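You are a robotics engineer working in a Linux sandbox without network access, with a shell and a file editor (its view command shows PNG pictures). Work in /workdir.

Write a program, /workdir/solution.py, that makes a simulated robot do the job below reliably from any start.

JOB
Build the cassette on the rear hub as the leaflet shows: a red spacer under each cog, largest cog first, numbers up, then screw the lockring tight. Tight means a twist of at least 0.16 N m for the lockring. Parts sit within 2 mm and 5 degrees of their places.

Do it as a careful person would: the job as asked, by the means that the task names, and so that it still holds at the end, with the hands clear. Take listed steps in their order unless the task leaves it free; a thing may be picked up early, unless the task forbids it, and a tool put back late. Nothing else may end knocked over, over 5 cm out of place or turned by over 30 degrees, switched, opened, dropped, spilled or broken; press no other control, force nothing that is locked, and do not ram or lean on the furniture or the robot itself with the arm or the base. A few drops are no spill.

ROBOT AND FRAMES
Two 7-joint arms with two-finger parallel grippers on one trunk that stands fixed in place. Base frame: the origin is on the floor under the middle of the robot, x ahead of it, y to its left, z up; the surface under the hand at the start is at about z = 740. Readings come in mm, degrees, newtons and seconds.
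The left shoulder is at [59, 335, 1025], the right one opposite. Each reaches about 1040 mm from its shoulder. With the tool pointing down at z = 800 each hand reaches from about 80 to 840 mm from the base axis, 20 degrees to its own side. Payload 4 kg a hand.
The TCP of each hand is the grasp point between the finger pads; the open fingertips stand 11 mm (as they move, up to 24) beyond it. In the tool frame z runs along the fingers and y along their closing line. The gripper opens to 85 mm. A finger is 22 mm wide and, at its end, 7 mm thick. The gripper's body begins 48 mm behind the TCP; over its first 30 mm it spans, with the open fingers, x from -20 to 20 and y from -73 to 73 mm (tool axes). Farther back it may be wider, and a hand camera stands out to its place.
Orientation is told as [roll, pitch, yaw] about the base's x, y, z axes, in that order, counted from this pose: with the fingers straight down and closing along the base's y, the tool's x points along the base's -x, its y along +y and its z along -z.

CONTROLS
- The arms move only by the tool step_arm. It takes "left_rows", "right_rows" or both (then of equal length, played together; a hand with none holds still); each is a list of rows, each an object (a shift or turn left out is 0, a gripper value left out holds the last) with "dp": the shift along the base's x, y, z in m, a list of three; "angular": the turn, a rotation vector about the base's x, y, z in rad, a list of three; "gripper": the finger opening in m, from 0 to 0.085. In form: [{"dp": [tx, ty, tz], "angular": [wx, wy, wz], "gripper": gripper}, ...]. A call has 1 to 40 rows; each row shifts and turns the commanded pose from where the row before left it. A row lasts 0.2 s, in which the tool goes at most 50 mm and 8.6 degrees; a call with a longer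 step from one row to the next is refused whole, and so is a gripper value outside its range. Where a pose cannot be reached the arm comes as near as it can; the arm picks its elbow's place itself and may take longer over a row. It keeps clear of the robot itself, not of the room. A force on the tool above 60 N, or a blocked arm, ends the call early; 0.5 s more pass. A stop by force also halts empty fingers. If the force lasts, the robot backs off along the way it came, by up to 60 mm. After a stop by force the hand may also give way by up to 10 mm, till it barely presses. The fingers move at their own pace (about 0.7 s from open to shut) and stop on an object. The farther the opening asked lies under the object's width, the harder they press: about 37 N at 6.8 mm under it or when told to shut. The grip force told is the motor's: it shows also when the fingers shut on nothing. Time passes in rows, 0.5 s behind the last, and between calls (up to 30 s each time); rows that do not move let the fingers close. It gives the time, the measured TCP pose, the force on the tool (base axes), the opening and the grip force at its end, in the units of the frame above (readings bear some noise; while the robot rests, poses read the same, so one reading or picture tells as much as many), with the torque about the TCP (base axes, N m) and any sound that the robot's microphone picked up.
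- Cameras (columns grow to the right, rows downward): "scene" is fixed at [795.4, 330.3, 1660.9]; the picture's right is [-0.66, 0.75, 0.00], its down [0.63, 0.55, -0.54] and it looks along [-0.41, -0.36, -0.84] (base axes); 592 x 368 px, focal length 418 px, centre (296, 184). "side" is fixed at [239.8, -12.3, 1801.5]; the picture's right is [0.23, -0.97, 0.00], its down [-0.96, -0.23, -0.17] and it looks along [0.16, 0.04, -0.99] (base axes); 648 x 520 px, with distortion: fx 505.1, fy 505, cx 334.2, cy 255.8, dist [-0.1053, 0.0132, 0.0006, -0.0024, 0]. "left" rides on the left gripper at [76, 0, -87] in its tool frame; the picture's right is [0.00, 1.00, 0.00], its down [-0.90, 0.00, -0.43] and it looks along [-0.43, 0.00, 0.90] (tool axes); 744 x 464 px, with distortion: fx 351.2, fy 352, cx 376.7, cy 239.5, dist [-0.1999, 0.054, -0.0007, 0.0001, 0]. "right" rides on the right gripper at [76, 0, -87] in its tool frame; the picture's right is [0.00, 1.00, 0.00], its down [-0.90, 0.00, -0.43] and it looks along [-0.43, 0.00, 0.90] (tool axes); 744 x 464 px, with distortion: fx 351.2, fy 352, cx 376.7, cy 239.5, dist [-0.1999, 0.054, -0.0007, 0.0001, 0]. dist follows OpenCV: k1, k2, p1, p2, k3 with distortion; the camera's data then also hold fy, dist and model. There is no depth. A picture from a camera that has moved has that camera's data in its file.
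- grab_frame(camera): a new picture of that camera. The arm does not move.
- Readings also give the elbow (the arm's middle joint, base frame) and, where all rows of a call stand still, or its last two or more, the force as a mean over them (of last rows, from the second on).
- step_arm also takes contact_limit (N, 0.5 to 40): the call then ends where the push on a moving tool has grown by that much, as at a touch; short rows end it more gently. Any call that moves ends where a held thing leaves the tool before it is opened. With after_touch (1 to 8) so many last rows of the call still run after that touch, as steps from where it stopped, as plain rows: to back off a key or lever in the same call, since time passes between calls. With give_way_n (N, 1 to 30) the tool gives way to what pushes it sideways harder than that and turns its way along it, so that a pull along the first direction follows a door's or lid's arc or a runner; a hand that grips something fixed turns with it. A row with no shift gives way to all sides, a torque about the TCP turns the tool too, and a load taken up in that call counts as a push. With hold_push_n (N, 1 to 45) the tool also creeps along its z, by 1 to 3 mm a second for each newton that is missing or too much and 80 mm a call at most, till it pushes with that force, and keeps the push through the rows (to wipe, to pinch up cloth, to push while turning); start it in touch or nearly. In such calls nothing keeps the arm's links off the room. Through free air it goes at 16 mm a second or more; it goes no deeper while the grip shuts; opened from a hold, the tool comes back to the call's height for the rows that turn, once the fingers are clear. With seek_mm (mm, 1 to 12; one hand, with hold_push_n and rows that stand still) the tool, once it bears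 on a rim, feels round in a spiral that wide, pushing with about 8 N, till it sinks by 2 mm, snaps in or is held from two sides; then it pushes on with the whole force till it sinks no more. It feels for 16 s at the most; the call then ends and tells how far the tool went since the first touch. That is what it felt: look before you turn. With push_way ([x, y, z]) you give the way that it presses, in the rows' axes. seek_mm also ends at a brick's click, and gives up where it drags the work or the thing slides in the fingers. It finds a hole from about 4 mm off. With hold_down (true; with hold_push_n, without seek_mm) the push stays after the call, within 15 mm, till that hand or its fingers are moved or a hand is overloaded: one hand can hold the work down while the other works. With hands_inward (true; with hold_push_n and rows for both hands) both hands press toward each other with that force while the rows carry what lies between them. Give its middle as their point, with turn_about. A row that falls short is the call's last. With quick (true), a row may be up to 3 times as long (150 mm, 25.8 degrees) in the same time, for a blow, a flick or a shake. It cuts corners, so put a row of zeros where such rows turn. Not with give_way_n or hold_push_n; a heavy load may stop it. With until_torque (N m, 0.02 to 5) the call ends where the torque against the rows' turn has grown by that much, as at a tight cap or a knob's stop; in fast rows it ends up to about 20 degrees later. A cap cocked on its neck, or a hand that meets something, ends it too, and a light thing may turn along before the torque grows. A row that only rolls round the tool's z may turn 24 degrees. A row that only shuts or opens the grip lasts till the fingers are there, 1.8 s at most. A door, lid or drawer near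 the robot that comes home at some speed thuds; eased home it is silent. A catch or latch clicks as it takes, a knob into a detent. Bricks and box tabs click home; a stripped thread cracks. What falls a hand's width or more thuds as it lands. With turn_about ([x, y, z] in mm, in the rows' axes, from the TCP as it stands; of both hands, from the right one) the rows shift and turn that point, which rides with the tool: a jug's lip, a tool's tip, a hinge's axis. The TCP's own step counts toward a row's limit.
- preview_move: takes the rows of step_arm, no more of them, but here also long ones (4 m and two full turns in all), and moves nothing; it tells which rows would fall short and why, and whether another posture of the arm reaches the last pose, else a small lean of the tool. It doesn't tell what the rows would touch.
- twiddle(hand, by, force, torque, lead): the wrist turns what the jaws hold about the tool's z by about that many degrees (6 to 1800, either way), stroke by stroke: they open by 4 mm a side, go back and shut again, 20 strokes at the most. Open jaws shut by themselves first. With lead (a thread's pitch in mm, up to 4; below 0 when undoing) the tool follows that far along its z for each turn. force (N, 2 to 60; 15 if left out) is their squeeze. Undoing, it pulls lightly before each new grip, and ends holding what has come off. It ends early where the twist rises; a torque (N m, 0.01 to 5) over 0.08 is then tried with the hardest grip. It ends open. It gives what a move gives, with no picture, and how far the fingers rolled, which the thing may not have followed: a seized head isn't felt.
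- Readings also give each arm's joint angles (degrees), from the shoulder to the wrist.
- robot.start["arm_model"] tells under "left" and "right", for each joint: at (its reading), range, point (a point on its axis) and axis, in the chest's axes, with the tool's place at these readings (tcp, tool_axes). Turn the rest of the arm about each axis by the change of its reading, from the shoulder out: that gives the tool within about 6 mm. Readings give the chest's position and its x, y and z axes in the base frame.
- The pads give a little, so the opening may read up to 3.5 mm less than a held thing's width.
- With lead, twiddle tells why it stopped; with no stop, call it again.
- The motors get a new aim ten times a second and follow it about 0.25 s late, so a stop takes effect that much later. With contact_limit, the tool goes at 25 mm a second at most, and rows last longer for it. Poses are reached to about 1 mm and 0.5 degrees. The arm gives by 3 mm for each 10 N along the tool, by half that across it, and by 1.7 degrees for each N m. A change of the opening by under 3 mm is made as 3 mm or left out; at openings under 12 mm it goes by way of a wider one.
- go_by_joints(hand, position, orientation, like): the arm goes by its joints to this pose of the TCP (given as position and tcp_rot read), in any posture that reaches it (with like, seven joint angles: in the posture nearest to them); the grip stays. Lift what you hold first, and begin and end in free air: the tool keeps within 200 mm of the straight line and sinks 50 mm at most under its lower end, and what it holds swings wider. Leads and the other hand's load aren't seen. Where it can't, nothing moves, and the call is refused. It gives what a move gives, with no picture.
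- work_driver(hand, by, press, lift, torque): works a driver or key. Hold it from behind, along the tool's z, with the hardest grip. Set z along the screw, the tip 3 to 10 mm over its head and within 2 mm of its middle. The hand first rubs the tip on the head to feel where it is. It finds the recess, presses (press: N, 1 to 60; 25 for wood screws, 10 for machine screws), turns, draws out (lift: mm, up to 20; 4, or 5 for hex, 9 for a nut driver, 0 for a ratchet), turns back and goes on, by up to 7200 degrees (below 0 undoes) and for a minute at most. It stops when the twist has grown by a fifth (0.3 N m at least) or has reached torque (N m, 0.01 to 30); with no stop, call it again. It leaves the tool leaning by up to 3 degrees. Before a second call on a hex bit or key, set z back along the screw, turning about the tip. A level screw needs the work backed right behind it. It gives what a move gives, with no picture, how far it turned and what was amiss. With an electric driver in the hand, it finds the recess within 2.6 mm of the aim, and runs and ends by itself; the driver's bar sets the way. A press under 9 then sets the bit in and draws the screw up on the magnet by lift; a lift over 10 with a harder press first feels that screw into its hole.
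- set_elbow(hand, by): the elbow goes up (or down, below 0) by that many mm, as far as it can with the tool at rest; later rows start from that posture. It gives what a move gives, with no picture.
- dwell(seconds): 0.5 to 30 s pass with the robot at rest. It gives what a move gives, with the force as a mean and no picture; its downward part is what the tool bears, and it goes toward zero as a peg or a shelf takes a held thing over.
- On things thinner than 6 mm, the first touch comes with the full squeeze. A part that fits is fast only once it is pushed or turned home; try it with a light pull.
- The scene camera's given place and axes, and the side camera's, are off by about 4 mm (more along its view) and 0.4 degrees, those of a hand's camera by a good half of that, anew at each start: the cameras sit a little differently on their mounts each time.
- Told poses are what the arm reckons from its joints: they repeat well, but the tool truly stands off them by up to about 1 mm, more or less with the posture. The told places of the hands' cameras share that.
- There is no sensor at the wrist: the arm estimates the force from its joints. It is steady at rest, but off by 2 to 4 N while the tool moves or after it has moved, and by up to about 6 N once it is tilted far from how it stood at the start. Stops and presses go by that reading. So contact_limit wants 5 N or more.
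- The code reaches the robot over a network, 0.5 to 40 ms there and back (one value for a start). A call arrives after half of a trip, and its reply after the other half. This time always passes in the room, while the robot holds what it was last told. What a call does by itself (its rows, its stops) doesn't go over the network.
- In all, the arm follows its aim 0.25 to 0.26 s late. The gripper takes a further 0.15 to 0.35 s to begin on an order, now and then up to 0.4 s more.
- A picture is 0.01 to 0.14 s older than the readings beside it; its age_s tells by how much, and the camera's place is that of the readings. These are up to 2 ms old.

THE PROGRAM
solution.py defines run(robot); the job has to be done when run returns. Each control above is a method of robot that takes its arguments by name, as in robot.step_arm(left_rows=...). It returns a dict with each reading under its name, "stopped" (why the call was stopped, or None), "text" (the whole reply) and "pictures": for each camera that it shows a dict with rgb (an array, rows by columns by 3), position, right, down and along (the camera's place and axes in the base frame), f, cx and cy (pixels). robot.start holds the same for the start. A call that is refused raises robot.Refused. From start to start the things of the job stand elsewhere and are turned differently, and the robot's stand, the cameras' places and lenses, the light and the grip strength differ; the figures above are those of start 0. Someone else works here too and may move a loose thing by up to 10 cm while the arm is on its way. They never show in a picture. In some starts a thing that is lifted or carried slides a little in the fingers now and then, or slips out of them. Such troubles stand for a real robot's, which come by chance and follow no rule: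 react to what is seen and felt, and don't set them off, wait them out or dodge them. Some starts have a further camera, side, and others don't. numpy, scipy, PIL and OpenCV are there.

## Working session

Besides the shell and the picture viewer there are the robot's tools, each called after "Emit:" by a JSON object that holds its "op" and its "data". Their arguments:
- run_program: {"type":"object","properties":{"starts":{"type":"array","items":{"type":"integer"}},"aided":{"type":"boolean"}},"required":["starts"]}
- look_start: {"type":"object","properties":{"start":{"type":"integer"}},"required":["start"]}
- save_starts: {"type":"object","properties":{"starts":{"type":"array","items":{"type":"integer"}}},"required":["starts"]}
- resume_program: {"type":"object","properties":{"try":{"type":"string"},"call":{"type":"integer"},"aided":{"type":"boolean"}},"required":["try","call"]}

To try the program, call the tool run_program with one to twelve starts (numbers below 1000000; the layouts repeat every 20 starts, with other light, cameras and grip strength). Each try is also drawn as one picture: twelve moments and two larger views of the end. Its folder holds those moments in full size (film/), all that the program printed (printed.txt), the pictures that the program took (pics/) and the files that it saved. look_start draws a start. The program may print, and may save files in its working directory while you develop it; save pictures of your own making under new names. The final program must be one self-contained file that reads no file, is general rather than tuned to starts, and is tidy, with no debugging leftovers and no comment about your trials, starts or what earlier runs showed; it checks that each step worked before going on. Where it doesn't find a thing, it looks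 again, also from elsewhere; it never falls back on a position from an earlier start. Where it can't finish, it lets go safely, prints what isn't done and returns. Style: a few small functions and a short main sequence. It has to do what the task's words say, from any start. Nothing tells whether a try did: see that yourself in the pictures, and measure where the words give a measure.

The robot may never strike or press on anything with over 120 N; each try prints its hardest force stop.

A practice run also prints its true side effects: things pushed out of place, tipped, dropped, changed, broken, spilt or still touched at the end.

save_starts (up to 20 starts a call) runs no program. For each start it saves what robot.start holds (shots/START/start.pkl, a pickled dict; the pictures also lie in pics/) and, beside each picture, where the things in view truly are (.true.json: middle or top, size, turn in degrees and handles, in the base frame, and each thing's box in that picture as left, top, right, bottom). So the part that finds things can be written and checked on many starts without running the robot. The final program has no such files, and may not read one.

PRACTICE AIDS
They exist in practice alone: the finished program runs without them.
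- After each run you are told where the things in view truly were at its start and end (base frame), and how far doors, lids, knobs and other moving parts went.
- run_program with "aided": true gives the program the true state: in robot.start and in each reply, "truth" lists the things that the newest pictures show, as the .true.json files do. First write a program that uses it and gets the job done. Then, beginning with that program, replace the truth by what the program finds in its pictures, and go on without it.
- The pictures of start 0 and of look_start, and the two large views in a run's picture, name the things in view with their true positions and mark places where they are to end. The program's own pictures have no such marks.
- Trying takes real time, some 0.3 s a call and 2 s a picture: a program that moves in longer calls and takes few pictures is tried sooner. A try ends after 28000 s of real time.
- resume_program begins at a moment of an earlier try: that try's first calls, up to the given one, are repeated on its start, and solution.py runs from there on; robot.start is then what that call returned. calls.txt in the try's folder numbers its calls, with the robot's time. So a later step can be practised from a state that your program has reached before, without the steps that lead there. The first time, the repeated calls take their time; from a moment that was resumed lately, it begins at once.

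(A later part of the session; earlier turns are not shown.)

Emit:
{"op": "run_program", "data": {"starts": [3273,4084,4105,4126,4147,4168,4189,4210,4231,4252,4273,4294]}}

```text
start 3273: the program ran to its end; ended at 1068 s after 663 calls; force stops 0; side effects: none; picture: runs/076_start3273/film.png
truly, at the start (base frame, mm): cassette spacer middle [474.0, 107.0, 755.0], turned -90.0 degrees; twenty-one-tooth cog middle [670.0, 86.0, 761.0], turned -90.0 degrees; cassette spacer middle [474.0, 38.0, 755.0], turned -90.0 degrees; nineteen-tooth cog middle [735.0, -10.0, 761.0], turned -90.0 degrees; cassette spacer middle [474.0, -31.0, 755.0], turned -90.0 degrees; seventeen-tooth cog middle [735.0, -188.0, 761.0], turned -90.0 degrees; cassette spacer middle [474.0, -100.0, 755.0], turned -90.0 degrees; sixteen-tooth cog middle [668.0, -290.0, 761.0], turned -90.0 degrees; cassette spacer middle [474.0, -169.0, 755.0], turned -90.0 degrees; fifteen-tooth cog middle [558.0, 98.0, 761.0], turned -90.0 degrees; cassette spacer middle [474.0, -238.0, 755.0], turned -90.0 degrees; fourteen-tooth cog middle [562.0, 3.0, 761.0], turned -90.0 degrees; cassette spacer middle [474.0, -307.0, 755.0], turned -90.0 degrees; thirteen-tooth cog middle [562.0, -203.0, 761.0], turned -90.0 degrees; cassette spacer middle [542.0, -100.0, 755.0], turned -90.0 degrees; twelve-tooth cog middle [558.0, -298.0, 761.0], turned -90.0 degrees
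truly, at the end (base frame, mm): cassette spacer middle [625.0, -100.0, 862.0], turned -88.0 degrees; twenty-one-tooth cog middle [625.0, -100.0, 856.0], turned -90.0 degrees; cassette spacer middle [625.0, -100.0, 871.0], turned -88.0 degrees; nineteen-tooth cog middle [625.0, -100.0, 860.0], turned -90.0 degrees; cassette spacer middle [625.0, -100.0, 880.0], turned -89.0 degrees; seventeen-tooth cog middle [625.0, -100.0, 864.0], turned -90.0 degrees; cassette spacer middle [625.0, -100.0, 884.0], turned -90.0 degrees; sixteen-tooth cog middle [625.0, -100.0, 869.0], turned -90.0 degrees; cassette spacer middle [625.0, -100.0, 875.0], turned -89.0 degrees; fifteen-tooth cog middle [625.0, -99.0, 873.0], turned -90.0 degrees; cassette spacer middle [625.0, -100.0, 867.0], turned -93.0 degrees; fourteen-tooth cog middle [625.0, -100.0, 878.0], turned -89.0 degrees; thirteen-tooth cog middle [625.0, -100.0, 882.0], turned -90.0 degrees; cassette spacer middle [625.0, -100.0, 853.0], turned -90.0 degrees; twelve-tooth cog middle [625.0, -100.0, 887.0], turned -89.0 degrees; lockring middle [625.0, -100.0, 889.0], turned -92.0 degrees
  188 21T cog: it slipped out of the fingers
 1061 The cassette is built and the lockring is tight.
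sim 1068 s, real 2587 s, 98 pictures {'step_arm': 2113, 'go_by_joints': 15, 'grab_frame': 181, 'preview_move': 15, 'twiddle': 203}

start 4084: the program ran to its end; ended at 965 s after 611 calls; force stops 0; side effects: none; picture: runs/076_start4084/film.png
truly, at the start (base frame, mm): cassette spacer middle [274.0, 157.0, 755.0], turned -90.0 degrees; twenty-one-tooth cog middle [470.0, 136.0, 761.0], turned -90.0 degrees; cassette spacer middle [274.0, 88.0, 755.0], turned -90.0 degrees; nineteen-tooth cog middle [535.0, 40.0, 761.0], turned -90.0 degrees; cassette spacer middle [274.0, 19.0, 755.0], turned -90.0 degrees; seventeen-tooth cog middle [535.0, -138.0, 761.0], turned -90.0 degrees; cassette spacer middle [274.0, -50.0, 755.0], turned -90.0 degrees; sixteen-tooth cog middle [468.0, -240.0, 761.0], turned -90.0 degrees; cassette spacer middle [274.0, -119.0, 755.0], turned -90.0 degrees; fifteen-tooth cog middle [358.0, 148.0, 761.0], turned -90.0 degrees; cassette spacer middle [274.0, -188.0, 755.0], turned -90.0 degrees; fourteen-tooth cog middle [363.0, 53.0, 761.0], turned -91.0 degrees; cassette spacer middle [274.0, -257.0, 755.0], turned -90.0 degrees; thirteen-tooth cog middle [362.0, -153.0, 761.0], turned -90.0 degrees; cassette spacer middle [342.0, -50.0, 755.0], turned -90.0 degrees; twelve-tooth cog middle [358.0, -248.0, 761.0], turned -90.0 degrees
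truly, at the end (base frame, mm): cassette spacer middle [425.0, -50.0, 862.0], turned -88.0 degrees; twenty-one-tooth cog middle [425.0, -50.0, 856.0], turned -90.0 degrees; cassette spacer middle [425.0, -50.0, 871.0], turned -90.0 degrees; nineteen-tooth cog middle [425.0, -50.0, 860.0], turned -89.0 degrees; cassette spacer middle [425.0, -50.0, 880.0], turned -91.0 degrees; seventeen-tooth cog middle [425.0, -50.0, 864.0], turned -90.0 degrees; cassette spacer middle [425.0, -50.0, 884.0], turned -90.0 degrees; sixteen-tooth cog middle [425.0, -50.0, 869.0], turned -90.0 degrees; cassette spacer middle [425.0, -50.0, 875.0], turned -89.0 degrees; fifteen-tooth cog middle [425.0, -50.0, 873.0], turned -89.0 degrees; cassette spacer middle [425.0, -50.0, 867.0], turned -89.0 degrees; fourteen-tooth cog middle [425.0, -50.0, 878.0], turned -90.0 degrees; cassette spacer middle [425.0, -50.0, 858.0], turned -91.0 degrees; thirteen-tooth cog middle [425.0, -50.0, 882.0], turned -90.0 degrees; cassette spacer middle [425.0, -50.0, 853.0], turned -89.0 degrees; twelve-tooth cog middle [425.0, -50.0, 887.0], turned -90.0 degrees
  956 The cassette is built and the lockring is tight.
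sim 965 s, real 1970 s, 88 pictures {'step_arm': 1543, 'grab_frame': 149, 'go_by_joints': 7, 'preview_move': 14, 'twiddle': 222}

start 4105: the program ran to its end; ended at 1028 s after 645 calls; force stops 0; side effects: none; picture: runs/076_start4105/film.png
truly, at the start (base frame, mm): cassette spacer middle [424.0, 257.0, 755.0], turned -90.0 degrees; twenty-one-tooth cog middle [620.0, 236.0, 761.0], turned -90.0 degrees; cassette spacer middle [424.0, 188.0, 755.0], turned -90.0 degrees; nineteen-tooth cog middle [685.0, 140.0, 761.0], turned -90.0 degrees; cassette spacer middle [424.0, 119.0, 755.0], turned -90.0 degrees; seventeen-tooth cog middle [685.0, -38.0, 761.0], turned -90.0 degrees; cassette spacer middle [424.0, 50.0, 755.0], turned -90.0 degrees; sixteen-tooth cog middle [618.0, -140.0, 761.0], turned -90.0 degrees; cassette spacer middle [424.0, -19.0, 755.0], turned -90.0 degrees; fifteen-tooth cog middle [508.0, 248.0, 761.0], turned -90.0 degrees; cassette spacer middle [424.0, -88.0, 755.0], turned -90.0 degrees; fourteen-tooth cog middle [512.0, 153.0, 761.0], turned -90.0 degrees; cassette spacer middle [424.0, -157.0, 755.0], turned -90.0 degrees; thirteen-tooth cog middle [512.0, -53.0, 761.0], turned -90.0 degrees; cassette spacer middle [492.0, 50.0, 755.0], turned -90.0 degrees; twelve-tooth cog middle [508.0, -148.0, 761.0], turned -90.0 degrees
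truly, at the end (base frame, mm): cassette spacer middle [575.0, 50.0, 862.0], turned -89.0 degrees; twenty-one-tooth cog middle [575.0, 50.0, 856.0], turned -90.0 degrees; cassette spacer middle [575.0, 50.0, 871.0], turned -91.0 degrees; nineteen-tooth cog middle [575.0, 51.0, 860.0], turned -90.0 degrees; cassette spacer middle [575.0, 50.0, 880.0], turned -90.0 degrees; seventeen-tooth cog middle [575.0, 51.0, 864.0], turned -90.0 degrees; cassette spacer middle [575.0, 50.0, 884.0], turned -90.0 degrees; sixteen-tooth cog middle [575.0, 51.0, 869.0], turned -90.0 degrees; cassette spacer middle [575.0, 50.0, 875.0], turned -90.0 degrees; fifteen-tooth cog middle [575.0, 50.0, 873.0], turned -90.0 degrees; cassette spacer middle [575.0, 50.0, 867.0], turned -91.0 degrees; fourteen-tooth cog middle [575.0, 51.0, 878.0], turned -89.0 degrees; cassette spacer middle [575.0, 50.0, 858.0], turned -91.0 degrees; thirteen-tooth cog middle [575.0, 50.0, 882.0], turned -90.0 degrees; cassette spacer middle [575.0, 50.0, 853.0], turned -90.0 degrees; twelve-tooth cog middle [575.0, 50.0, 887.0], turned -91.0 degrees
 1022 The cassette is built and the lockring is tight.
sim 1028 s, real 2117 s, 86 pictures {'step_arm': 1665, 'go_by_joints': 8, 'grab_frame': 154, 'preview_move': 28, 'twiddle': 220}

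start 4126: the program ran to its end; ended at 1008 s after 625 calls; force stops 0; side effects: none; picture: runs/076_start4126/film.png
truly, at the start (base frame, mm): cassette spacer middle [274.0, 257.0, 755.0], turned -90.0 degrees; twenty-one-tooth cog middle [470.0, 236.0, 761.0], turned -90.0 degrees; cassette spacer middle [274.0, 188.0, 755.0], turned -90.0 degrees; nineteen-tooth cog middle [535.0, 140.0, 761.0], turned -90.0 degrees; cassette spacer middle [274.0, 119.0, 755.0], turned -90.0 degrees; seventeen-tooth cog middle [535.0, -38.0, 761.0], turned -90.0 degrees; cassette spacer middle [274.0, 50.0, 755.0], turned -90.0 degrees; sixteen-tooth cog middle [468.0, -140.0, 761.0], turned -90.0 degrees; cassette spacer middle [274.0, -19.0, 755.0], turned -90.0 degrees; fifteen-tooth cog middle [358.0, 248.0, 761.0], turned -90.0 degrees; cassette spacer middle [274.0, -88.0, 755.0], turned -90.0 degrees; fourteen-tooth cog middle [362.0, 153.0, 761.0], turned -90.0 degrees; cassette spacer middle [274.0, -157.0, 755.0], turned -90.0 degrees; thirteen-tooth cog middle [362.0, -53.0, 761.0], turned -90.0 degrees; cassette spacer middle [342.0, 50.0, 755.0], turned -90.0 degrees; twelve-tooth cog middle [358.0, -148.0, 761.0], turned -90.0 degrees
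truly, at the end (base frame, mm): cassette spacer middle [425.0, 50.0, 862.0], turned -85.0 degrees; twenty-one-tooth cog middle [425.0, 50.0, 856.0], turned -90.0 degrees; cassette spacer middle [425.0, 50.0, 871.0], turned -93.0 degrees; nineteen-tooth cog middle [425.0, 50.0, 860.0], turned -91.0 degrees; cassette spacer middle [425.0, 50.0, 880.0], turned -89.0 degrees; seventeen-tooth cog middle [425.0, 50.0, 864.0], turned -89.0 degrees; cassette spacer middle [425.0, 50.0, 884.0], turned -90.0 degrees; sixteen-tooth cog middle [425.0, 50.0, 869.0], turned -90.0 degrees; cassette spacer middle [425.0, 50.0, 875.0], turned -89.0 degrees; fifteen-tooth cog middle [425.0, 50.0, 873.0], turned -90.0 degrees; cassette spacer middle [425.0, 50.0, 867.0], turned -94.0 degrees; fourteen-tooth cog middle [425.0, 51.0, 878.0], turned -90.0 degrees; cassette spacer middle [425.0, 50.0, 858.0], turned -91.0 degrees; thirteen-tooth cog middle [425.0, 50.0, 882.0], turned -90.0 degrees; cassette spacer middle [425.0, 50.0, 853.0], turned -91.0 degrees; twelve-tooth cog middle [425.0, 50.0, 887.0], turned -90.0 degrees
 1002 The cassette is built and the lockring is tight.
sim 1008 s, real 2250 s, 92 pictures {'step_arm': 1795, 'grab_frame': 174, 'go_by_joints': 10, 'preview_move': 14, 'twiddle': 205}

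start 4147: the program ran to its end; ended at 1094 s after 699 calls; force stops 0; side effects: none; picture: runs/076_start4147/film.png
truly, at the start (base frame, mm): cassette spacer middle [374.0, 307.0, 755.0], turned -90.0 degrees; twenty-one-tooth cog middle [570.0, 286.0, 761.0], turned -90.0 degrees; cassette spacer middle [374.0, 238.0, 755.0], turned -90.0 degrees; nineteen-tooth cog middle [635.0, 190.0, 761.0], turned -90.0 degrees; cassette spacer middle [374.0, 169.0, 755.0], turned -90.0 degrees; seventeen-tooth cog middle [635.0, 12.0, 761.0], turned -90.0 degrees; cassette spacer middle [374.0, 100.0, 755.0], turned -90.0 degrees; sixteen-tooth cog middle [568.0, -90.0, 761.0], turned -90.0 degrees; cassette spacer middle [374.0, 31.0, 755.0], turned -90.0 degrees; fifteen-tooth cog middle [458.0, 298.0, 761.0], turned -90.0 degrees; cassette spacer middle [374.0, -38.0, 755.0], turned -90.0 degrees; fourteen-tooth cog middle [462.0, 203.0, 761.0], turned -90.0 degrees; cassette spacer middle [374.0, -107.0, 755.0], turned -90.0 degrees; thirteen-tooth cog middle [462.0, -3.0, 761.0], turned -90.0 degrees; cassette spacer middle [442.0, 100.0, 755.0], turned -90.0 degrees; twelve-tooth cog middle [458.0, -98.0, 761.0], turned -90.0 degrees
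truly, at the end (base frame, mm): cassette spacer middle [525.0, 100.0, 862.0], turned -95.0 degrees; twenty-one-tooth cog middle [525.0, 100.0, 856.0], turned -91.0 degrees; cassette spacer middle [525.0, 100.0, 871.0], turned -92.0 degrees; nineteen-tooth cog middle [525.0, 100.0, 860.0], turned -90.0 degrees; cassette spacer middle [525.0, 100.0, 880.0], turned -91.0 degrees; seventeen-tooth cog middle [525.0, 100.0, 864.0], turned -91.0 degrees; cassette spacer middle [525.0, 100.0, 884.0], turned -89.0 degrees; sixteen-tooth cog middle [525.0, 100.0, 869.0], turned -90.0 degrees; cassette spacer middle [525.0, 100.0, 875.0], turned -91.0 degrees; fifteen-tooth cog middle [525.0, 100.0, 873.0], turned -89.0 degrees; cassette spacer middle [525.0, 100.0, 867.0], turned -92.0 degrees; fourteen-tooth cog middle [525.0, 100.0, 878.0], turned -90.0 degrees; cassette spacer middle [525.0, 100.0, 858.0], turned -93.0 degrees; thirteen-tooth cog middle [525.0, 100.0, 882.0], turned -89.0 degrees; cassette spacer middle [525.0, 100.0, 853.0], turned -90.0 degrees; twelve-tooth cog middle [525.0, 100.0, 887.0], turned -90.0 degrees
  313 spacer 3: the grasp missed
 1088 The cassette is built and the lockring is tight.
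sim 1094 s, real 2461 s, 98 pictures {'step_arm': 1966, 'grab_frame': 178, 'go_by_joints': 7, 'preview_move': 28, 'twiddle': 235}

start 4168: the program ran to its end; ended at 1135 s after 713 calls; force stops 0; side effects: none; picture: runs/076_start4168/film.png
truly, at the start (base frame, mm): cassette spacer middle [324.0, 257.0, 755.0], turned -90.0 degrees; twenty-one-tooth cog middle [520.0, 236.0, 761.0], turned -90.0 degrees; cassette spacer middle [324.0, 188.0, 755.0], turned -90.0 degrees; nineteen-tooth cog middle [585.0, 140.0, 761.0], turned -90.0 degrees; cassette spacer middle [324.0, 119.0, 755.0], turned -90.0 degrees; seventeen-tooth cog middle [585.0, -38.0, 761.0], turned -90.0 degrees; cassette spacer middle [324.0, 50.0, 755.0], turned -90.0 degrees; sixteen-tooth cog middle [518.0, -140.0, 761.0], turned -90.0 degrees; cassette spacer middle [324.0, -19.0, 755.0], turned -90.0 degrees; fifteen-tooth cog middle [408.0, 248.0, 761.0], turned -90.0 degrees; cassette spacer middle [324.0, -88.0, 755.0], turned -90.0 degrees; fourteen-tooth cog middle [412.0, 153.0, 761.0], turned -90.0 degrees; cassette spacer middle [324.0, -157.0, 755.0], turned -90.0 degrees; thirteen-tooth cog middle [412.0, -53.0, 761.0], turned -90.0 degrees; cassette spacer middle [392.0, 50.0, 755.0], turned -90.0 degrees; twelve-tooth cog middle [408.0, -148.0, 761.0], turned -90.0 degrees
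truly, at the end (base frame, mm): cassette spacer middle [475.0, 50.0, 862.0], turned -90.0 degrees; twenty-one-tooth cog middle [475.0, 50.0, 856.0], turned -90.0 degrees; cassette spacer middle [475.0, 50.0, 871.0], turned -88.0 degrees; nineteen-tooth cog middle [475.0, 51.0, 860.0], turned -89.0 degrees; cassette spacer middle [475.0, 50.0, 880.0], turned -89.0 degrees; seventeen-tooth cog middle [475.0, 50.0, 864.0], turned -90.0 degrees; cassette spacer middle [475.0, 50.0, 884.0], turned -90.0 degrees; sixteen-tooth cog middle [475.0, 51.0, 869.0], turned -91.0 degrees; cassette spacer middle [475.0, 50.0, 875.0], turned -91.0 degrees; fifteen-tooth cog middle [475.0, 50.0, 873.0], turned -91.0 degrees; cassette spacer middle [475.0, 50.0, 867.0], turned -88.0 degrees; fourteen-tooth cog middle [475.0, 50.0, 878.0], turned -90.0 degrees; cassette spacer middle [475.0, 50.0, 858.0], turned -88.0 degrees; thirteen-tooth cog middle [475.0, 50.0, 882.0], turned -90.0 degrees; cassette spacer middle [475.0, 50.0, 853.0], turned -90.0 degrees; twelve-tooth cog middle [475.0, 50.0, 887.0], turned -90.0 degrees
  678 12T cog: the controller broke the call off; the robot may have moved
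 1129 The cassette is built and the lockring is tight.
sim 1135 s, real 2883 s, 104 pictures {'step_arm': 1882, 'grab_frame': 181, 'go_by_joints': 5, 'preview_move': 25, 'twiddle': 249}

start 4189: the program ran to its end; ended at 1087 s after 654 calls; force stops 0; side effects: none; picture: runs/076_start4189/film.png
truly, at the start (base frame, mm): cassette spacer middle [374.0, 207.0, 755.0], turned -90.0 degrees; twenty-one-tooth cog middle [570.0, 186.0, 761.0], turned -90.0 degrees; cassette spacer middle [374.0, 138.0, 755.0], turned -90.0 degrees; nineteen-tooth cog middle [635.0, 90.0, 761.0], turned -90.0 degrees; cassette spacer middle [374.0, 69.0, 755.0], turned -90.0 degrees; seventeen-tooth cog middle [635.0, -88.0, 761.0], turned -90.0 degrees; cassette spacer middle [374.0, 0.0, 755.0], turned -90.0 degrees; sixteen-tooth cog middle [568.0, -190.0, 761.0], turned -90.0 degrees; cassette spacer middle [374.0, -69.0, 755.0], turned -90.0 degrees; fifteen-tooth cog middle [457.0, 198.0, 761.0], turned -84.0 degrees; cassette spacer middle [374.0, -138.0, 755.0], turned -90.0 degrees; fourteen-tooth cog middle [462.0, 103.0, 761.0], turned -90.0 degrees; cassette spacer middle [374.0, -207.0, 755.0], turned -90.0 degrees; thirteen-tooth cog middle [462.0, -103.0, 761.0], turned -90.0 degrees; cassette spacer middle [442.0, 0.0, 755.0], turned -90.0 degrees; twelve-tooth cog middle [458.0, -198.0, 761.0], turned -90.0 degrees
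truly, at the end (base frame, mm): cassette spacer middle [525.0, 0.0, 862.0], turned -89.0 degrees; twenty-one-tooth cog middle [525.0, 0.0, 856.0], turned -92.0 degrees; cassette spacer middle [525.0, 0.0, 871.0], turned -89.0 degrees; nineteen-tooth cog middle [525.0, 0.0, 860.0], turned -90.0 degrees; cassette spacer middle [525.0, 0.0, 880.0], turned -89.0 degrees; seventeen-tooth cog middle [525.0, 0.0, 864.0], turned -91.0 degrees; cassette spacer middle [525.0, 0.0, 884.0], turned -91.0 degrees; sixteen-tooth cog middle [525.0, 0.0, 869.0], turned -90.0 degrees; cassette spacer middle [525.0, 0.0, 875.0], turned -90.0 degrees; fifteen-tooth cog middle [525.0, 0.0, 873.0], turned -90.0 degrees; cassette spacer middle [525.0, 0.0, 867.0], turned -90.0 degrees; fourteen-tooth cog middle [525.0, 0.0, 878.0], turned -90.0 degrees; cassette spacer middle [525.0, 0.0, 858.0], turned -90.0 degrees; thirteen-tooth cog middle [525.0, 0.0, 882.0], turned -90.0 degrees; cassette spacer middle [525.0, 0.0, 853.0], turned -90.0 degrees; twelve-tooth cog middle [525.0, 0.0, 887.0], turned -90.0 degrees
 1081 The cassette is built and the lockring is tight.
sim 1088 s, real 2183 s, 90 pictures {'step_arm': 1616, 'grab_frame': 190, 'go_by_joints': 10, 'preview_move': 30, 'twiddle': 292}

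start 4210: the program ran to its end; ended at 1000 s after 624 calls; force stops 0; side effects: none; picture: runs/076_start4210/film.png
truly, at the start (base frame, mm): cassette spacer middle [474.0, 157.0, 755.0], turned -90.0 degrees; twenty-one-tooth cog middle [670.0, 136.0, 761.0], turned -90.0 degrees; cassette spacer middle [474.0, 88.0, 755.0], turned -90.0 degrees; nineteen-tooth cog middle [735.0, 40.0, 761.0], turned -90.0 degrees; cassette spacer middle [474.0, 19.0, 755.0], turned -90.0 degrees; seventeen-tooth cog middle [735.0, -138.0, 761.0], turned -90.0 degrees; cassette spacer middle [474.0, -50.0, 755.0], turned -90.0 degrees; sixteen-tooth cog middle [668.0, -240.0, 761.0], turned -90.0 degrees; cassette spacer middle [474.0, -119.0, 755.0], turned -90.0 degrees; fifteen-tooth cog middle [558.0, 148.0, 761.0], turned -90.0 degrees; cassette spacer middle [474.0, -188.0, 755.0], turned -90.0 degrees; fourteen-tooth cog middle [562.0, 53.0, 761.0], turned -90.0 degrees; cassette spacer middle [474.0, -257.0, 755.0], turned -90.0 degrees; thirteen-tooth cog middle [562.0, -153.0, 761.0], turned -90.0 degrees; cassette spacer middle [542.0, -50.0, 755.0], turned -90.0 degrees; twelve-tooth cog middle [558.0, -248.0, 761.0], turned -90.0 degrees
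truly, at the end (base frame, mm): cassette spacer middle [625.0, -50.0, 862.0], turned -89.0 degrees; twenty-one-tooth cog middle [625.0, -50.0, 856.0], turned -89.0 degrees; cassette spacer middle [625.0, -50.0, 871.0], turned -90.0 degrees; nineteen-tooth cog middle [625.0, -50.0, 860.0], turned -89.0 degrees; cassette spacer middle [625.0, -50.0, 880.0], turned -91.0 degrees; seventeen-tooth cog middle [625.0, -50.0, 864.0], turned -90.0 degrees; cassette spacer middle [625.0, -50.0, 884.0], turned -88.0 degrees; sixteen-tooth cog middle [625.0, -50.0, 869.0], turned -89.0 degrees; cassette spacer middle [625.0, -50.0, 875.0], turned -89.0 degrees; fifteen-tooth cog middle [625.0, -50.0, 873.0], turned -91.0 degrees; cassette spacer middle [625.0, -50.0, 867.0], turned -88.0 degrees; fourteen-tooth cog middle [625.0, -50.0, 878.0], turned -91.0 degrees; cassette spacer middle [625.0, -50.0, 858.0], turned -88.0 degrees; thirteen-tooth cog middle [625.0, -50.0, 882.0], turned -90.0 degrees; cassette spacer middle [625.0, -50.0, 853.0], turned -89.0 degrees; twelve-tooth cog middle [625.0, -50.0, 887.0], turned -90.0 degrees
  992 The cassette is built and the lockring is tight.
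sim 1000 s, real 2080 s, 92 pictures {'step_arm': 1630, 'go_by_joints': 10, 'grab_frame': 166, 'preview_move': 29, 'twiddle': 203}

start 4231: the program ran to its end; ended at 984 s after 624 calls; force stops 0; side effects: none; picture: runs/076_start4231/film.png
truly, at the start (base frame, mm): cassette spacer middle [274.0, 107.0, 755.0], turned -90.0 degrees; twenty-one-tooth cog middle [470.0, 86.0, 761.0], turned -90.0 degrees; cassette spacer middle [274.0, 38.0, 755.0], turned -90.0 degrees; nineteen-tooth cog middle [535.0, -10.0, 761.0], turned -90.0 degrees; cassette spacer middle [274.0, -31.0, 755.0], turned -90.0 degrees; seventeen-tooth cog middle [535.0, -188.0, 761.0], turned -90.0 degrees; cassette spacer middle [274.0, -100.0, 755.0], turned -90.0 degrees; sixteen-tooth cog middle [468.0, -290.0, 761.0], turned -90.0 degrees; cassette spacer middle [274.0, -169.0, 755.0], turned -90.0 degrees; fifteen-tooth cog middle [358.0, 98.0, 761.0], turned -90.0 degrees; cassette spacer middle [274.0, -238.0, 755.0], turned -90.0 degrees; fourteen-tooth cog middle [362.0, 3.0, 761.0], turned -90.0 degrees; cassette spacer middle [274.0, -307.0, 755.0], turned -90.0 degrees; thirteen-tooth cog middle [362.0, -203.0, 761.0], turned -90.0 degrees; cassette spacer middle [342.0, -100.0, 755.0], turned -90.0 degrees; twelve-tooth cog middle [358.0, -298.0, 761.0], turned -90.0 degrees
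truly, at the end (base frame, mm): cassette spacer middle [425.0, -100.0, 862.0], turned -89.0 degrees; twenty-one-tooth cog middle [425.0, -100.0, 856.0], turned -91.0 degrees; cassette spacer middle [425.0, -100.0, 871.0], turned -89.0 degrees; nineteen-tooth cog middle [425.0, -100.0, 860.0], turned -90.0 degrees; cassette spacer middle [425.0, -100.0, 880.0], turned -91.0 degrees; seventeen-tooth cog middle [425.0, -100.0, 864.0], turned -91.0 degrees; cassette spacer middle [425.0, -100.0, 884.0], turned -89.0 degrees; sixteen-tooth cog middle [425.0, -100.0, 869.0], turned -90.0 degrees; cassette spacer middle [425.0, -100.0, 875.0], turned -88.0 degrees; fifteen-tooth cog middle [425.0, -100.0, 873.0], turned -90.0 degrees; cassette spacer middle [425.0, -100.0, 867.0], turned -88.0 degrees; fourteen-tooth cog middle [425.0, -99.0, 878.0], turned -90.0 degrees; cassette spacer middle [425.0, -100.0, 858.0], turned -88.0 degrees; thirteen-tooth cog middle [425.0, -99.0, 882.0], turned -90.0 degrees; cassette spacer middle [425.0, -100.0, 853.0], turned -90.0 degrees; twelve-tooth cog middle [425.0, -100.0, 887.0], turned -90.0 degrees
  978 The cassette is built and the lockring is tight.
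sim 984 s, real 2143 s, 90 pictures {'step_arm': 1686, 'go_by_joints': 12, 'grab_frame': 164, 'preview_move': 16, 'twiddle': 208}

start 4252: the program ran to its end; ended at 1011 s after 637 calls; force stops 0; side effects: none; picture: runs/076_start4252/film.png
truly, at the start (base frame, mm): cassette spacer middle [274.0, 157.0, 755.0], turned -90.0 degrees; twenty-one-tooth cog middle [470.0, 136.0, 761.0], turned -90.0 degrees; cassette spacer middle [274.0, 88.0, 755.0], turned -90.0 degrees; nineteen-tooth cog middle [535.0, 40.0, 761.0], turned -90.0 degrees; cassette spacer middle [274.0, 19.0, 755.0], turned -90.0 degrees; seventeen-tooth cog middle [535.0, -138.0, 761.0], turned -90.0 degrees; cassette spacer middle [274.0, -50.0, 755.0], turned -90.0 degrees; sixteen-tooth cog middle [468.0, -240.0, 761.0], turned -90.0 degrees; cassette spacer middle [274.0, -119.0, 755.0], turned -90.0 degrees; fifteen-tooth cog middle [358.0, 148.0, 761.0], turned -85.0 degrees; cassette spacer middle [274.0, -188.0, 755.0], turned -90.0 degrees; fourteen-tooth cog middle [362.0, 53.0, 761.0], turned -90.0 degrees; cassette spacer middle [274.0, -257.0, 755.0], turned -90.0 degrees; thirteen-tooth cog middle [362.0, -153.0, 761.0], turned -90.0 degrees; cassette spacer middle [342.0, -50.0, 755.0], turned -90.0 degrees; twelve-tooth cog middle [358.0, -248.0, 761.0], turned -90.0 degrees
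truly, at the end (base frame, mm): cassette spacer middle [425.0, -50.0, 862.0], turned -88.0 degrees; twenty-one-tooth cog middle [425.0, -50.0, 856.0], turned -91.0 degrees; cassette spacer middle [425.0, -50.0, 871.0], turned -88.0 degrees; nineteen-tooth cog middle [425.0, -50.0, 860.0], turned -89.0 degrees; cassette spacer middle [425.0, -50.0, 880.0], turned -92.0 degrees; seventeen-tooth cog middle [425.0, -50.0, 864.0], turned -90.0 degrees; cassette spacer middle [425.0, -50.0, 884.0], turned -90.0 degrees; sixteen-tooth cog middle [425.0, -50.0, 869.0], turned -90.0 degrees; cassette spacer middle [425.0, -50.0, 875.0], turned -89.0 degrees; fifteen-tooth cog middle [425.0, -50.0, 873.0], turned -90.0 degrees; cassette spacer middle [425.0, -50.0, 867.0], turned -88.0 degrees; fourteen-tooth cog middle [425.0, -50.0, 878.0], turned -90.0 degrees; cassette spacer middle [425.0, -50.0, 858.0], turned -87.0 degrees; thirteen-tooth cog middle [425.0, -49.0, 882.0], turned -90.0 degrees; cassette spacer middle [425.0, -50.0, 853.0], turned -90.0 degrees; twelve-tooth cog middle [425.0, -50.0, 887.0], turned -90.0 degrees
 1002 The cassette is built and the lockring is tight.
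sim 1011 s, real 2270 s, 93 pictures {'step_arm': 1787, 'grab_frame': 209, 'go_by_joints': 6, 'preview_move': 14, 'twiddle': 211}

start 4273: the program ran to its end; ended at 1019 s after 614 calls; force stops 0; side effects: none; picture: runs/076_start4273/film.png
truly, at the start (base frame, mm): cassette spacer middle [474.0, 107.0, 755.0], turned -90.0 degrees; twenty-one-tooth cog middle [670.0, 86.0, 761.0], turned -90.0 degrees; cassette spacer middle [474.0, 38.0, 755.0], turned -90.0 degrees; nineteen-tooth cog middle [735.0, -10.0, 761.0], turned -90.0 degrees; cassette spacer middle [474.0, -31.0, 755.0], turned -90.0 degrees; seventeen-tooth cog middle [735.0, -188.0, 761.0], turned -90.0 degrees; cassette spacer middle [474.0, -100.0, 755.0], turned -90.0 degrees; sixteen-tooth cog middle [668.0, -290.0, 761.0], turned -90.0 degrees; cassette spacer middle [474.0, -169.0, 755.0], turned -90.0 degrees; fifteen-tooth cog middle [558.0, 98.0, 761.0], turned -90.0 degrees; cassette spacer middle [474.0, -238.0, 755.0], turned -90.0 degrees; fourteen-tooth cog middle [562.0, 3.0, 761.0], turned -90.0 degrees; cassette spacer middle [474.0, -307.0, 755.0], turned -90.0 degrees; thirteen-tooth cog middle [562.0, -203.0, 761.0], turned -90.0 degrees; cassette spacer middle [542.0, -100.0, 755.0], turned -90.0 degrees; twelve-tooth cog middle [558.0, -298.0, 761.0], turned -90.0 degrees
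truly, at the end (base frame, mm): cassette spacer middle [625.0, -100.0, 862.0], turned -89.0 degrees; twenty-one-tooth cog middle [625.0, -99.0, 856.0], turned -88.0 degrees; cassette spacer middle [625.0, -100.0, 871.0], turned -91.0 degrees; nineteen-tooth cog middle [625.0, -100.0, 860.0], turned -89.0 degrees; cassette spacer middle [625.0, -100.0, 880.0], turned -89.0 degrees; seventeen-tooth cog middle [625.0, -100.0, 864.0], turned -91.0 degrees; cassette spacer middle [625.0, -100.0, 884.0], turned -90.0 degrees; sixteen-tooth cog middle [625.0, -100.0, 869.0], turned -90.0 degrees; cassette spacer middle [625.0, -100.0, 875.0], turned -89.0 degrees; fifteen-tooth cog middle [625.0, -100.0, 873.0], turned -90.0 degrees; cassette spacer middle [625.0, -100.0, 867.0], turned -88.0 degrees; fourteen-tooth cog middle [625.0, -99.0, 878.0], turned -90.0 degrees; cassette spacer middle [625.0, -100.0, 858.0], turned -88.0 degrees; thirteen-tooth cog middle [625.0, -99.0, 882.0], turned -90.0 degrees; cassette spacer middle [625.0, -100.0, 853.0], turned -90.0 degrees; twelve-tooth cog middle [625.0, -100.0, 887.0], turned -90.0 degrees
 1012 The cassette is built and the lockring is tight.
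sim 1019 s, real 2411 s, 89 pictures {'step_arm': 1970, 'go_by_joints': 12, 'grab_frame': 176, 'preview_move': 14, 'twiddle': 193}

start 4294: the program ran to its end; ended at 1008 s after 647 calls; force stops 0; side effects: none; picture: runs/076_start4294/film.png
truly, at the start (base frame, mm): cassette spacer middle [324.0, 207.0, 755.0], turned -90.0 degrees; twenty-one-tooth cog middle [520.0, 186.0, 761.0], turned -90.0 degrees; cassette spacer middle [324.0, 138.0, 755.0], turned -90.0 degrees; nineteen-tooth cog middle [585.0, 90.0, 761.0], turned -90.0 degrees; cassette spacer middle [324.0, 69.0, 755.0], turned -90.0 degrees; seventeen-tooth cog middle [585.0, -88.0, 761.0], turned -90.0 degrees; cassette spacer middle [324.0, 0.0, 755.0], turned -90.0 degrees; sixteen-tooth cog middle [518.0, -190.0, 761.0], turned -90.0 degrees; cassette spacer middle [324.0, -69.0, 755.0], turned -90.0 degrees; fifteen-tooth cog middle [408.0, 198.0, 761.0], turned -90.0 degrees; cassette spacer middle [324.0, -138.0, 755.0], turned -90.0 degrees; fourteen-tooth cog middle [412.0, 103.0, 761.0], turned -90.0 degrees; cassette spacer middle [324.0, -207.0, 755.0], turned -90.0 degrees; thirteen-tooth cog middle [412.0, -103.0, 761.0], turned -90.0 degrees; cassette spacer middle [392.0, 0.0, 755.0], turned -90.0 degrees; twelve-tooth cog middle [408.0, -198.0, 761.0], turned -90.0 degrees
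truly, at the end (base frame, mm): cassette spacer middle [475.0, 0.0, 862.0], turned -91.0 degrees; twenty-one-tooth cog middle [475.0, 0.0, 856.0], turned -92.0 degrees; cassette spacer middle [475.0, 0.0, 871.0], turned -89.0 degrees; nineteen-tooth cog middle [475.0, 0.0, 860.0], turned -89.0 degrees; cassette spacer middle [475.0, 0.0, 880.0], turned -90.0 degrees; seventeen-tooth cog middle [475.0, 0.0, 864.0], turned -91.0 degrees; cassette spacer middle [475.0, 0.0, 884.0], turned -89.0 degrees; sixteen-tooth cog middle [475.0, 0.0, 869.0], turned -91.0 degrees; cassette spacer middle [475.0, 0.0, 875.0], turned -88.0 degrees; fifteen-tooth cog middle [475.0, 0.0, 873.0], turned -90.0 degrees; cassette spacer middle [475.0, 0.0, 867.0], turned -91.0 degrees; fourteen-tooth cog middle [475.0, 0.0, 878.0], turned -90.0 degrees; cassette spacer middle [475.0, 0.0, 858.0], turned -88.0 degrees; thirteen-tooth cog middle [475.0, 0.0, 882.0], turned -90.0 degrees; cassette spacer middle [475.0, 0.0, 853.0], turned -89.0 degrees; twelve-tooth cog middle [475.0, 0.0, 887.0], turned -91.0 degrees
  678 lockring: the grasp missed
 1001 The cassette is built and the lockring is tight.
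sim 1008 s, real 2192 s, 96 pictures {'step_arm': 1706, 'grab_frame': 204, 'go_by_joints': 8, 'preview_move': 14, 'twiddle': 204}
```

```bash
cd /workdir; cp -r src src_076; grep -B22 -A8 "21T cog: it slipped" runs/076_start3273/log.txt | cut -c1-140; echo; grep -B8 -A14 "controller broke" runs/076_start4168/log.txt | cut -c1-140; echo;  grep -B5 -A5 "grasp missed" runs/076_start4147/log.txt runs/076_start4294/log.txt -h | cut -c1-140
```

```text
  145 p18 plan left [674.3, 106.4, 765.3]/[-0.3, 9.9, 77.2] width 88.91 firm True cost 5.88
  150 p20 examine 21T cog [670.8, 86.9, 762.1]/[0.0, 0.0, 0.1] 1.0 [1.0, 0.9944733381271362]
  150 p20 number 21T cog [0.36, 0.95] 0
  150 p20 number 21T cog [0.28, 0.95] 0
  150 p20 plan left [675.3, 106.8, 763.6]/[0.0, 10.0, 77.2] width 88.91 firm True cost 5.62
  160 p20 picked [675.3, 106.8, 764.6]/[-0.1, 9.9, 77.1] 86.7 [-0.7, 4.7, 0.0]
  169 p21 load [-0.2, -0.9, 0.1]/[-0.0, 0.1, 2.1] 0.91
  169 p21 number 21T cog [0.38, 0.93] 0
  169 p21 cap [626.0, -99.3, 889.8]/[-0.0, -0.0, 0.1] 0.98
  172 p21 aim [-0.8, -0.8, -3.9]/[-0.1, -0.4, 0.3]
  174 p21 depth 1.19 [-0.2, 0.0, 0.9] tips False
  174 p22 load [0.0, -0.6, -0.3]/[4.3, -1.3, 0.0] 0.9
  174 p22 number 21T cog [0.34, 0.93] 0
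  174 p22 seen 1.43 [-0.3, -0.7, -5.6]/[4.2, -1.2, -0.1]
  178 p23 load [0.1, 0.0, -0.1]/[-0.2, 0.2, -0.1] 0.89
  178 p23 number 21T cog [0.33, 0.95] 0
  178 p23 cap [626.3, -99.0, 889.8]/[-0.0, -0.0, 0.1] 1.0
  180 p23 aim [0.2, 0.4, -3.4]/[-0.1, 0.1, 0.2]
  182 p23 depth 6.48 [-1.4, -0.3, 2.8] tips False
  182 p24 load [-0.1, 0.5, 1.5]/[-12.7, 3.2, -0.5] 0.8
  182 p24 number 21T cog [0.36, 0.91] 0
  182 p24 seen 5.6 [-0.3, 0.8, -9.8]/[-12.4, 3.4, -0.3]
  188 p24 ## 21T cog: it slipped out of the fingers
  195 p25 cap [625.9, -100.6, 890.6]/[-0.0, 0.0, 0.1] 1.0
  195 p25 number 21T cog [0.31, 0.32] 4
  195 p25 seated None 0.13
  196 p26 cap [625.7, -101.1, 890.6]/[-0.0, 0.0, 0.1] 1.0
  196 p26 number 21T cog [0.28, 0.94] 20
  196 p26 hanging [-0.5, -0.4, -8.1]/[12.0, -5.9, -0.6] 0.78
  216 p26 steered [1.0, -0.2, -38.1]/[-0.2, 0.2, 153.7] [-1.9, 3.9, 6.4] None
  224 p27 cap [625.8, -100.6, 890.6]/[0.0, 0.0, 0.1] 1.0

  673 p90 load [0.1, -0.1, -1.0]/[-0.6, -2.1, 0.0] 0.78
  673 p90 number 12T cog [0.49, 0.9] 0
  673 p90 cap [475.1, 49.9, 890.3]/[0.0, -0.0, 0.1] 0.99
  676 p90 aim [-0.0, -0.1, -2.5]/[-0.3, -0.2, 0.3]
  678 p90 depth -0.27 [-1.8, -1.2, 9.5] tips False
  678 p91 load [0.3, -0.3, -0.4]/[0.2, 2.3, -0.1] 0.87
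  678 p91 number 12T cog [0.46, 0.9] 0
  678 p91 seen -0.08 [0.2, -0.0, -4.1]/[-0.0, 2.3, -0.2]
  678 p91 ## 12T cog: the controller broke the call off; the robot may have moved
  678 p91 plan right [407.0, -147.8, 779.8]/[0.6, 0.2, -19.7] width 52.8 firm False cost 2.35
  706 p92 cap [474.8, 49.4, 890.3]/[-0.0, 0.0, 0.1] 1.0
  706 p92 number 12T cog [0.42, 0.42] 1
  706 p92 seated None 0.54
  707 p93 cap [474.4, 49.7, 890.3]/[-0.0, 0.0, 0.1] 1.0
  707 p93 number 12T cog [0.34, 0.34] 10
  707 p93 hanging None 0.62
  714 p94 cap [474.2, 49.8, 890.3]/[0.0, -0.0, 0.1] 0.94
  714 p94 number 12T cog [0.44, 0.53] 7
  714 p94 hanging None 0.42
  720 p95 found 12T cog [408.4, -146.9, 763.5]/[-1.0, -0.3, 10.9] 0.79
  723 p95 plan right [408.3, -146.6, 778.0]/[1.0, -0.3, -139.1] width 52.77 firm True cost 4.03
  729 p97 examine 12T cog [408.5, -148.3, 764.2]/[-0.0, -0.0, 10.7] 0.99 [1.0, 0.9542587995529175]
  729 p97 number 12T cog [0.47, 0.89] 11

  294 p37 seated [0.4, -0.1, 1.1]/[-2.3, -0.7, 0.0] 0.59
  297 p37 plan right [525.1, 100.2, 877.1]/[-2.0, -1.5, -20.1] width 40.7 firm True cost 17.45
  302 p39 examine spacer 3 [525.3, 101.3, 866.1]/[-0.0, -0.0, -0.9] 0.54 [0.46948742866516113, 0.5783684849739075]
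  302 p39 plan right [525.3, 101.3, 877.9]/[0.0, -0.0, -100.9] width 40.7 firm True cost 18.2
  312 p39 picked [525.7, 101.5, 882.0]/[-0.2, -0.3, -101.1] 48.1 [-0.8, 0.4, 2.2]
  313 p39 ## spacer 3: the grasp missed
  317 p40 cap [525.3, 101.4, 890.4]/[0.0, 0.0, -0.1] 1.0
  317 p40 seated [0.2, -0.1, 0.5]/[-0.9, -1.4, 0.0] 0.58
  317 p40 ## on the hub: spacer 3
  321 p40 plan left [633.8, 11.2, 769.4]/[-0.8, -0.5, 10.3] width 72.82 firm True cost 3.52
  327 p42 examine 17T cog [635.2, 12.0, 761.1]/[-0.0, -0.0, -21.3] 1.0 [1.0, 0.992813766002655]
--
  654 p85 ## on the hub: 12T cog
  660 p85 plan left [567.1, -3.6, 772.1]/[7.9, 8.2, 41.3] width 39.7 firm True cost 23.78
  665 p87 examine lockring [560.8, -3.3, 753.1]/[0.0, -0.0, 0.9] 0.86 [0.8461978435516357, 0.845633327960968]
  665 p87 plan left [563.8, -3.2, 768.1]/[-0.0, -10.0, -179.1] width 39.7 firm True cost 9.83
  676 p87 picked [565.7, -3.3, 773.8]/[-0.2, -9.8, -179.5] 46.7 [0.8, -0.7, 0.8]
  678 p87 ## lockring: the grasp missed
  685 p88 cap [475.8, 0.2, 890.4]/[-0.0, 0.0, -0.1] 1.0
  685 p88 seated [0.2, -0.2, -0.4]/[-0.5, 7.7, -0.1] 0.27
  697 p91 found lockring [541.4, 22.4, 755.6]/[1.4, -1.4, -0.5] 0.88
  697 p91 plan left [546.0, 30.5, 771.1]/[-0.5, 28.1, 59.3] width 39.7 firm True cost 16.76
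  703 p93 examine lockring [542.7, 21.7, 752.7]/[-0.0, 0.0, 0.1] 0.75 [0.7005594968795776, 0.7970321178436279]
```

```bash
cd /workdir; grep -h twists runs/076*/log.txt | awk '{printf "%s %s | ", $4,$5}'; echo; grep -n -i "controller" -r runs/*/joints.txt runs/*/calls.txt | cut -c1-260 | head
```

```text
0.04 0.04 | 0.36 0.38 | 0.07 0.07 | 0.23 0.29 | 0.01 -0.01 | 0.21 0.24 | 0.23 0.23 | 0.01 0.06 | 0.37 0.43 | 0.06 0.07 | 0.26 0.24 | 0.26 0.24 | -0.05 -0.01 | 0.32 0.28 | 0.39 0.35 | -0.03 0.0 | 0.22 0.19 | 0.19 0.16 | 0.07 0.06 | 0.41 0.37 | 0.05 0.04 | 0.31 0.31 | 0.08 0.04 | 0.41 0.4 | 0.0 -0.01 | 0.39 0.35 | 0.05 0.05 | 0.51 0.53 | 
```

```bash
cd /workdir; grep -l "broke the call" runs/*/log.txt runs/*/printed.txt; grep -n -i "broke\|refus" runs/076_start4168/calls.txt | cut -c1-300; awk '$1>=668 && $1<=690' runs/076_start4168/joints.txt | cut -c1-260; echo; awk '$1>=255 && $1<=297' runs/076_start4147/log.txt | cut -c1-150
```

```text
runs/076_start4168/log.txt
runs/076_start4168/printed.txt
  669 step_ l [430, 430, 1055] J [-28, 11, -16, 93, 3, 76, 138] E [128, 373, 1438] r [407, -149, 939] J [-1, 23, -39, 105, 16, 58, 136] E [221, -340, 1413] 
  671 step_ l [430, 430, 1055] J [-28, 11, -16, 93, 3, 76, 138] E [128, 373, 1438] r [475, 50, 937] J [26, 44, -34, 69, 24, 74, 122] E [323, -211, 1331] 
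  673 step_ l [430, 430, 1055] J [-28, 11, -16, 93, 3, 76, 138] E [128, 373, 1438] r [474, 50, 912] J [25, 45, -34, 71, 24, 71, 121] E [330, -209, 1324] 
  674 step_ l [430, 430, 1055] J [-28, 11, -16, 93, 3, 76, 138] E [128, 373, 1438] r [476, 50, 910] J [24, 46, -34, 70, 23, 72, 123] E [338, -213, 1318] 
  675 step_ l [430, 430, 1055] J [-28, 11, -16, 93, 3, 76, 138] E [128, 373, 1438] r [476, 50, 908] J [24, 46, -34, 70, 23, 71, 123] E [339, -213, 1317] 
  676 step_ l [430, 430, 1055] J [-28, 11, -16, 93, 3, 76, 138] E [128, 373, 1438] r [476, 50, 908] J [25, 46, -34, 70, 23, 72, 123] E [338, -210, 1317] 
  678 step_ l [429, 430, 1055] J [-28, 11, -16, 93, 3, 76, 138] E [128, 373, 1438] r [476, 51, 906] J [24, 47, -34, 70, 23, 72, 123] E [339, -210, 1316] 

  259 p34 picked [375.0, 307.1, 769.3]/[0.3, 0.3, 20.3] 40.8 [0.1, 5.1, 2.3]
  268 p35 load [-0.0, 0.2, -0.5]/[-0.5, 1.7, 0.3] 0.97
  268 p35 cap [524.8, 100.0, 890.4]/[-0.0, 0.0, -0.1] 0.98
  270 p35 aim [-0.1, 0.5, -2.1]/[-0.2, -0.0, -0.2]
  273 p35 depth 6.02 [2.1, 2.4, 1.5] tips False
  275 p35 down 19.91 [0.1, 0.2, -23.3]/[0.1, -0.0, -0.2]
  280 p36 cap [524.8, 99.9, 890.4]/[0.0, 0.0, -0.1] 1.0
  280 p36 seated [0.3, 0.1, 1.2]/[-2.6, 0.0, -0.0] 0.58
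  290 p36 pressed -28.87 [-2.5, 3.0, 5.9]
  294 p37 cap [524.9, 99.8, 890.4]/[-0.0, 0.0, -0.1] 1.0
  294 p37 seated [0.4, -0.1, 1.1]/[-2.3, -0.7, 0.0] 0.59
  297 p37 plan right [525.1, 100.2, 877.1]/[-2.0, -1.5, -20.1] width 40.7 firm True cost 17.45
```

```bash
cd /workdir; grep -h "pressed" runs/07[46]*/log.txt runs/068*/log.txt | wc -l; cat st3.py; grep -n "note(" src/g_steps.py
```

```text
139
import sys,glob,re,json,numpy as np
from collections import defaultdict
S=defaultdict(list)
for d in sorted(sum([glob.glob('runs/'+g) for g in sys.argv[1:]],[])):
    try: L=open(d+'/log.txt').read().split('\n')
    except: continue
    buf=[]
    for l in L:
        if ' on the hub: ' in l:
            name=l.split('on the hub: ')[1]
            se=[x for x in buf if ' seated ' in x]; pr=[x for x in buf if ' pressed ' in x]; aims=[x for x in buf if ' aim ' in x]
            m=re.search(r'seated (\[.*?\])/(\[.*?\]) (\S+)',se[-1])
            if m:
                p,r=json.loads(m[1]),json.loads(m[2]); S[name].append((np.hypot(*p[:2]),p[2],np.hypot(*r[:2]),abs(r[2]),float(m[3]),len(aims),len(pr)))
                if 'cog' in name and (np.hypot(*r[:2])>1.5 or abs(p[2])>1.5 or abs(r[2])>1.5): print('  odd',d,name,se[-1])
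                if 'cog' not in name and (np.hypot(*r[:2])>4 or abs(p[2])>1.8): print('  odd',d,name,se[-1])
            if pr or not m: print('  pressed',d,name,[x[10:80] for x in se+pr])
            buf=[]
        else: buf.append(l)
np.set_printoptions(precision=2,suppress=True,linewidth=200)
for k,v in S.items():
    v=np.array(v); print('%-10s n%d xy max %.1f  z %.1f..%.1f (%.1f) tilt %.1f/%.1f yaw %.1f match>=%.2f aims'%(k,len(v),v[:,0].max(),v[:,1].min(),v[:,1].max(),v[:,1].mean(),np.median(v[:,2]),v[:,2].max(),v[:,3].max(),v[:,4].min()),np.bincount(v[:,5].astype(int)))
18:    note('examine', part.name, pose, match, [float(edge_match(p, part, pose[None])[0]) for p in pictures])
59:    note('picked', hand.pose @ TOOL_DOWN, hand.reading('finger_gap'), hand.reading('contact_force'))
106:    note('meeting', meeting, tool, face)
113:    note('taken', taker.pose, giver.pose, taker.reading('finger_gap'), taker.reading('contact_force'))
173:    note('load', np.linalg.inv(tool @ hand.load) @ pose, match)
226:    note('aim', held_pose(hand))
234:    note('depth', depth_on(hand, part), hand.reading('contact_force'), 'tips', fingers_down(bench, part))
237:        note('seen', depth_on(hand, part), held_pose(hand))
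253:            note('sought', hand.reply['stopped'])
266:    note('down', depth_on(hand, part), held_pose(hand))
276:    note('pressed', height, hand.reading('contact_force'))
300:        note('hanging', None if pose is None else np.linalg.inv(hub) @ pose, match)
319:    note('steered', np.linalg.inv(hand.hub) @ hand.pose @ shift(z=finger_reach(40)) @ TOOL_DOWN, hand.reading('contact_force'), hand.reply['stopped'])
329:    note('seated', None if pose is None else np.linalg.inv(seat) @ pose, match)
375:            note('## on the hub:', part.name)
392:    note('twiddle', hand.reply['stopped'], hand.pose @ TOOL_DOWN, hand.reading('finger_gap'))
406:    note('twists', np.median(np.subtract(twists[::2], twists[1::2])), np.mean(twists[::2]) - np.mean(twists[1::2]), np.subtract(twists[::2], twists[1::2]), hand.pose[:3, 3])
```

```bash
cd /workdir; awk '$1>=677 && $1<=708' runs/076_start4168/joints.txt | cut -c1-14,75-260; grep -n -E " 67[6-9]\.| 6[89][0-9]\." runs/076_start4168/calls.txt | cut -c1-220 | head -20; grep -h "pressed" runs/07[46]*/log.txt | awk '{print $4}' | sort -n | tr '\n' ' '
```

```text
  678 step_ l 3, 1438] r [476, 51, 906] J [24, 47, -34, 70, 23, 72, 123] E [339, -210, 1316] 
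  692 step_ l 3, 1438] r [474, 49, 938] J [23, 43, -36, 71, 22, 72, 122] E [325, -223, 1334] 
  694 step_ l 3, 1438] r [407, -149, 939] J [0, 22, -35, 105, 14, 57, 119] E [214, -335, 1416] 
  696 step_ l 3, 1438] r [407, -148, 810] J [7, 35, -27, 115, 26, 36, 108] E [298, -305, 1371] 
  699 step_ l 3, 1438] r [407, -148, 782] J [9, 38, -25, 116, 28, 31, 106] E [316, -294, 1357] 
  700 step_ l 3, 1438] r [408, -147, 778] J [10, 39, -24, 116, 29, 31, 106] E [318, -293, 1355] stopped in row 4 (right hand): the force on the tool changed by as much as was asked; the 
  702 step_ l 3, 1438] r [407, -148, 779] J [10, 39, -24, 116, 29, 31, 106] E [318, -291, 1355] 
  703 step_ l 3, 1438] r [408, -148, 788] J [9, 38, -25, 116, 28, 33, 106] E [312, -295, 1360] 
  704 step_ l 3, 1438] r [408, -149, 940] J [-1, 22, -37, 105, 15, 57, 118] E [217, -339, 1415] 
  706 step_ l 3, 1438] r [475, 50, 940] J [24, 44, -37, 69, 26, 75, 120] E [328, -216, 1329] 
  707 step_ l 3, 1438] r [475, 50, 939] J [24, 44, -37, 69, 26, 75, 120] E [330, -217, 1328] 
504:504 677.6 s step_arm
505:505 677.6 s grab_frame
506:506 690.9 s preview_move
507:507 692.0 s step_arm
508:508 694.5 s step_arm
509:509 696.5 s step_arm
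510:510 698.8 s step_arm
-39.48 -35.48 -34.98 -34.78 -34.77 -34.38 -30.78 -30.68 -30.67 -30.58 -30.58 -30.48 -30.38 -28.87 -26.68 -26.48 -26.37 -26.28 -26.08 -25.68 -25.68 -21.97 -21.88 -21.68 -21.48 -17.68 -17.38 -12.48 -9.67 -8.67 -8.67 -8.67 -8.58 -8.58 -8.38 -8.28 -0.54 -0.44 -0.43 -0.34 -0.34 -0.34 -0.24 -0.24 -0.23 -0.23 -0.14 -0.14 -0.13 -0.13 -0.13 -0.04 -0.04 -0.04 -0.04 -0.04 -0.04 -0.03 0.06 0.06 0.06 0.06 0.06 0.16 0.16 0.16 0.16 0.16 0.16 0.17 0.17 0.17 0.17 0.17 0.17 0.17 0.26 0.26 0.27 0.27 0.27 0.36 0.36 0.36 0.36 0.36 0.36 0.36 0.37 0.37 0.46 0.56 0.56 0.56 0.77 
```

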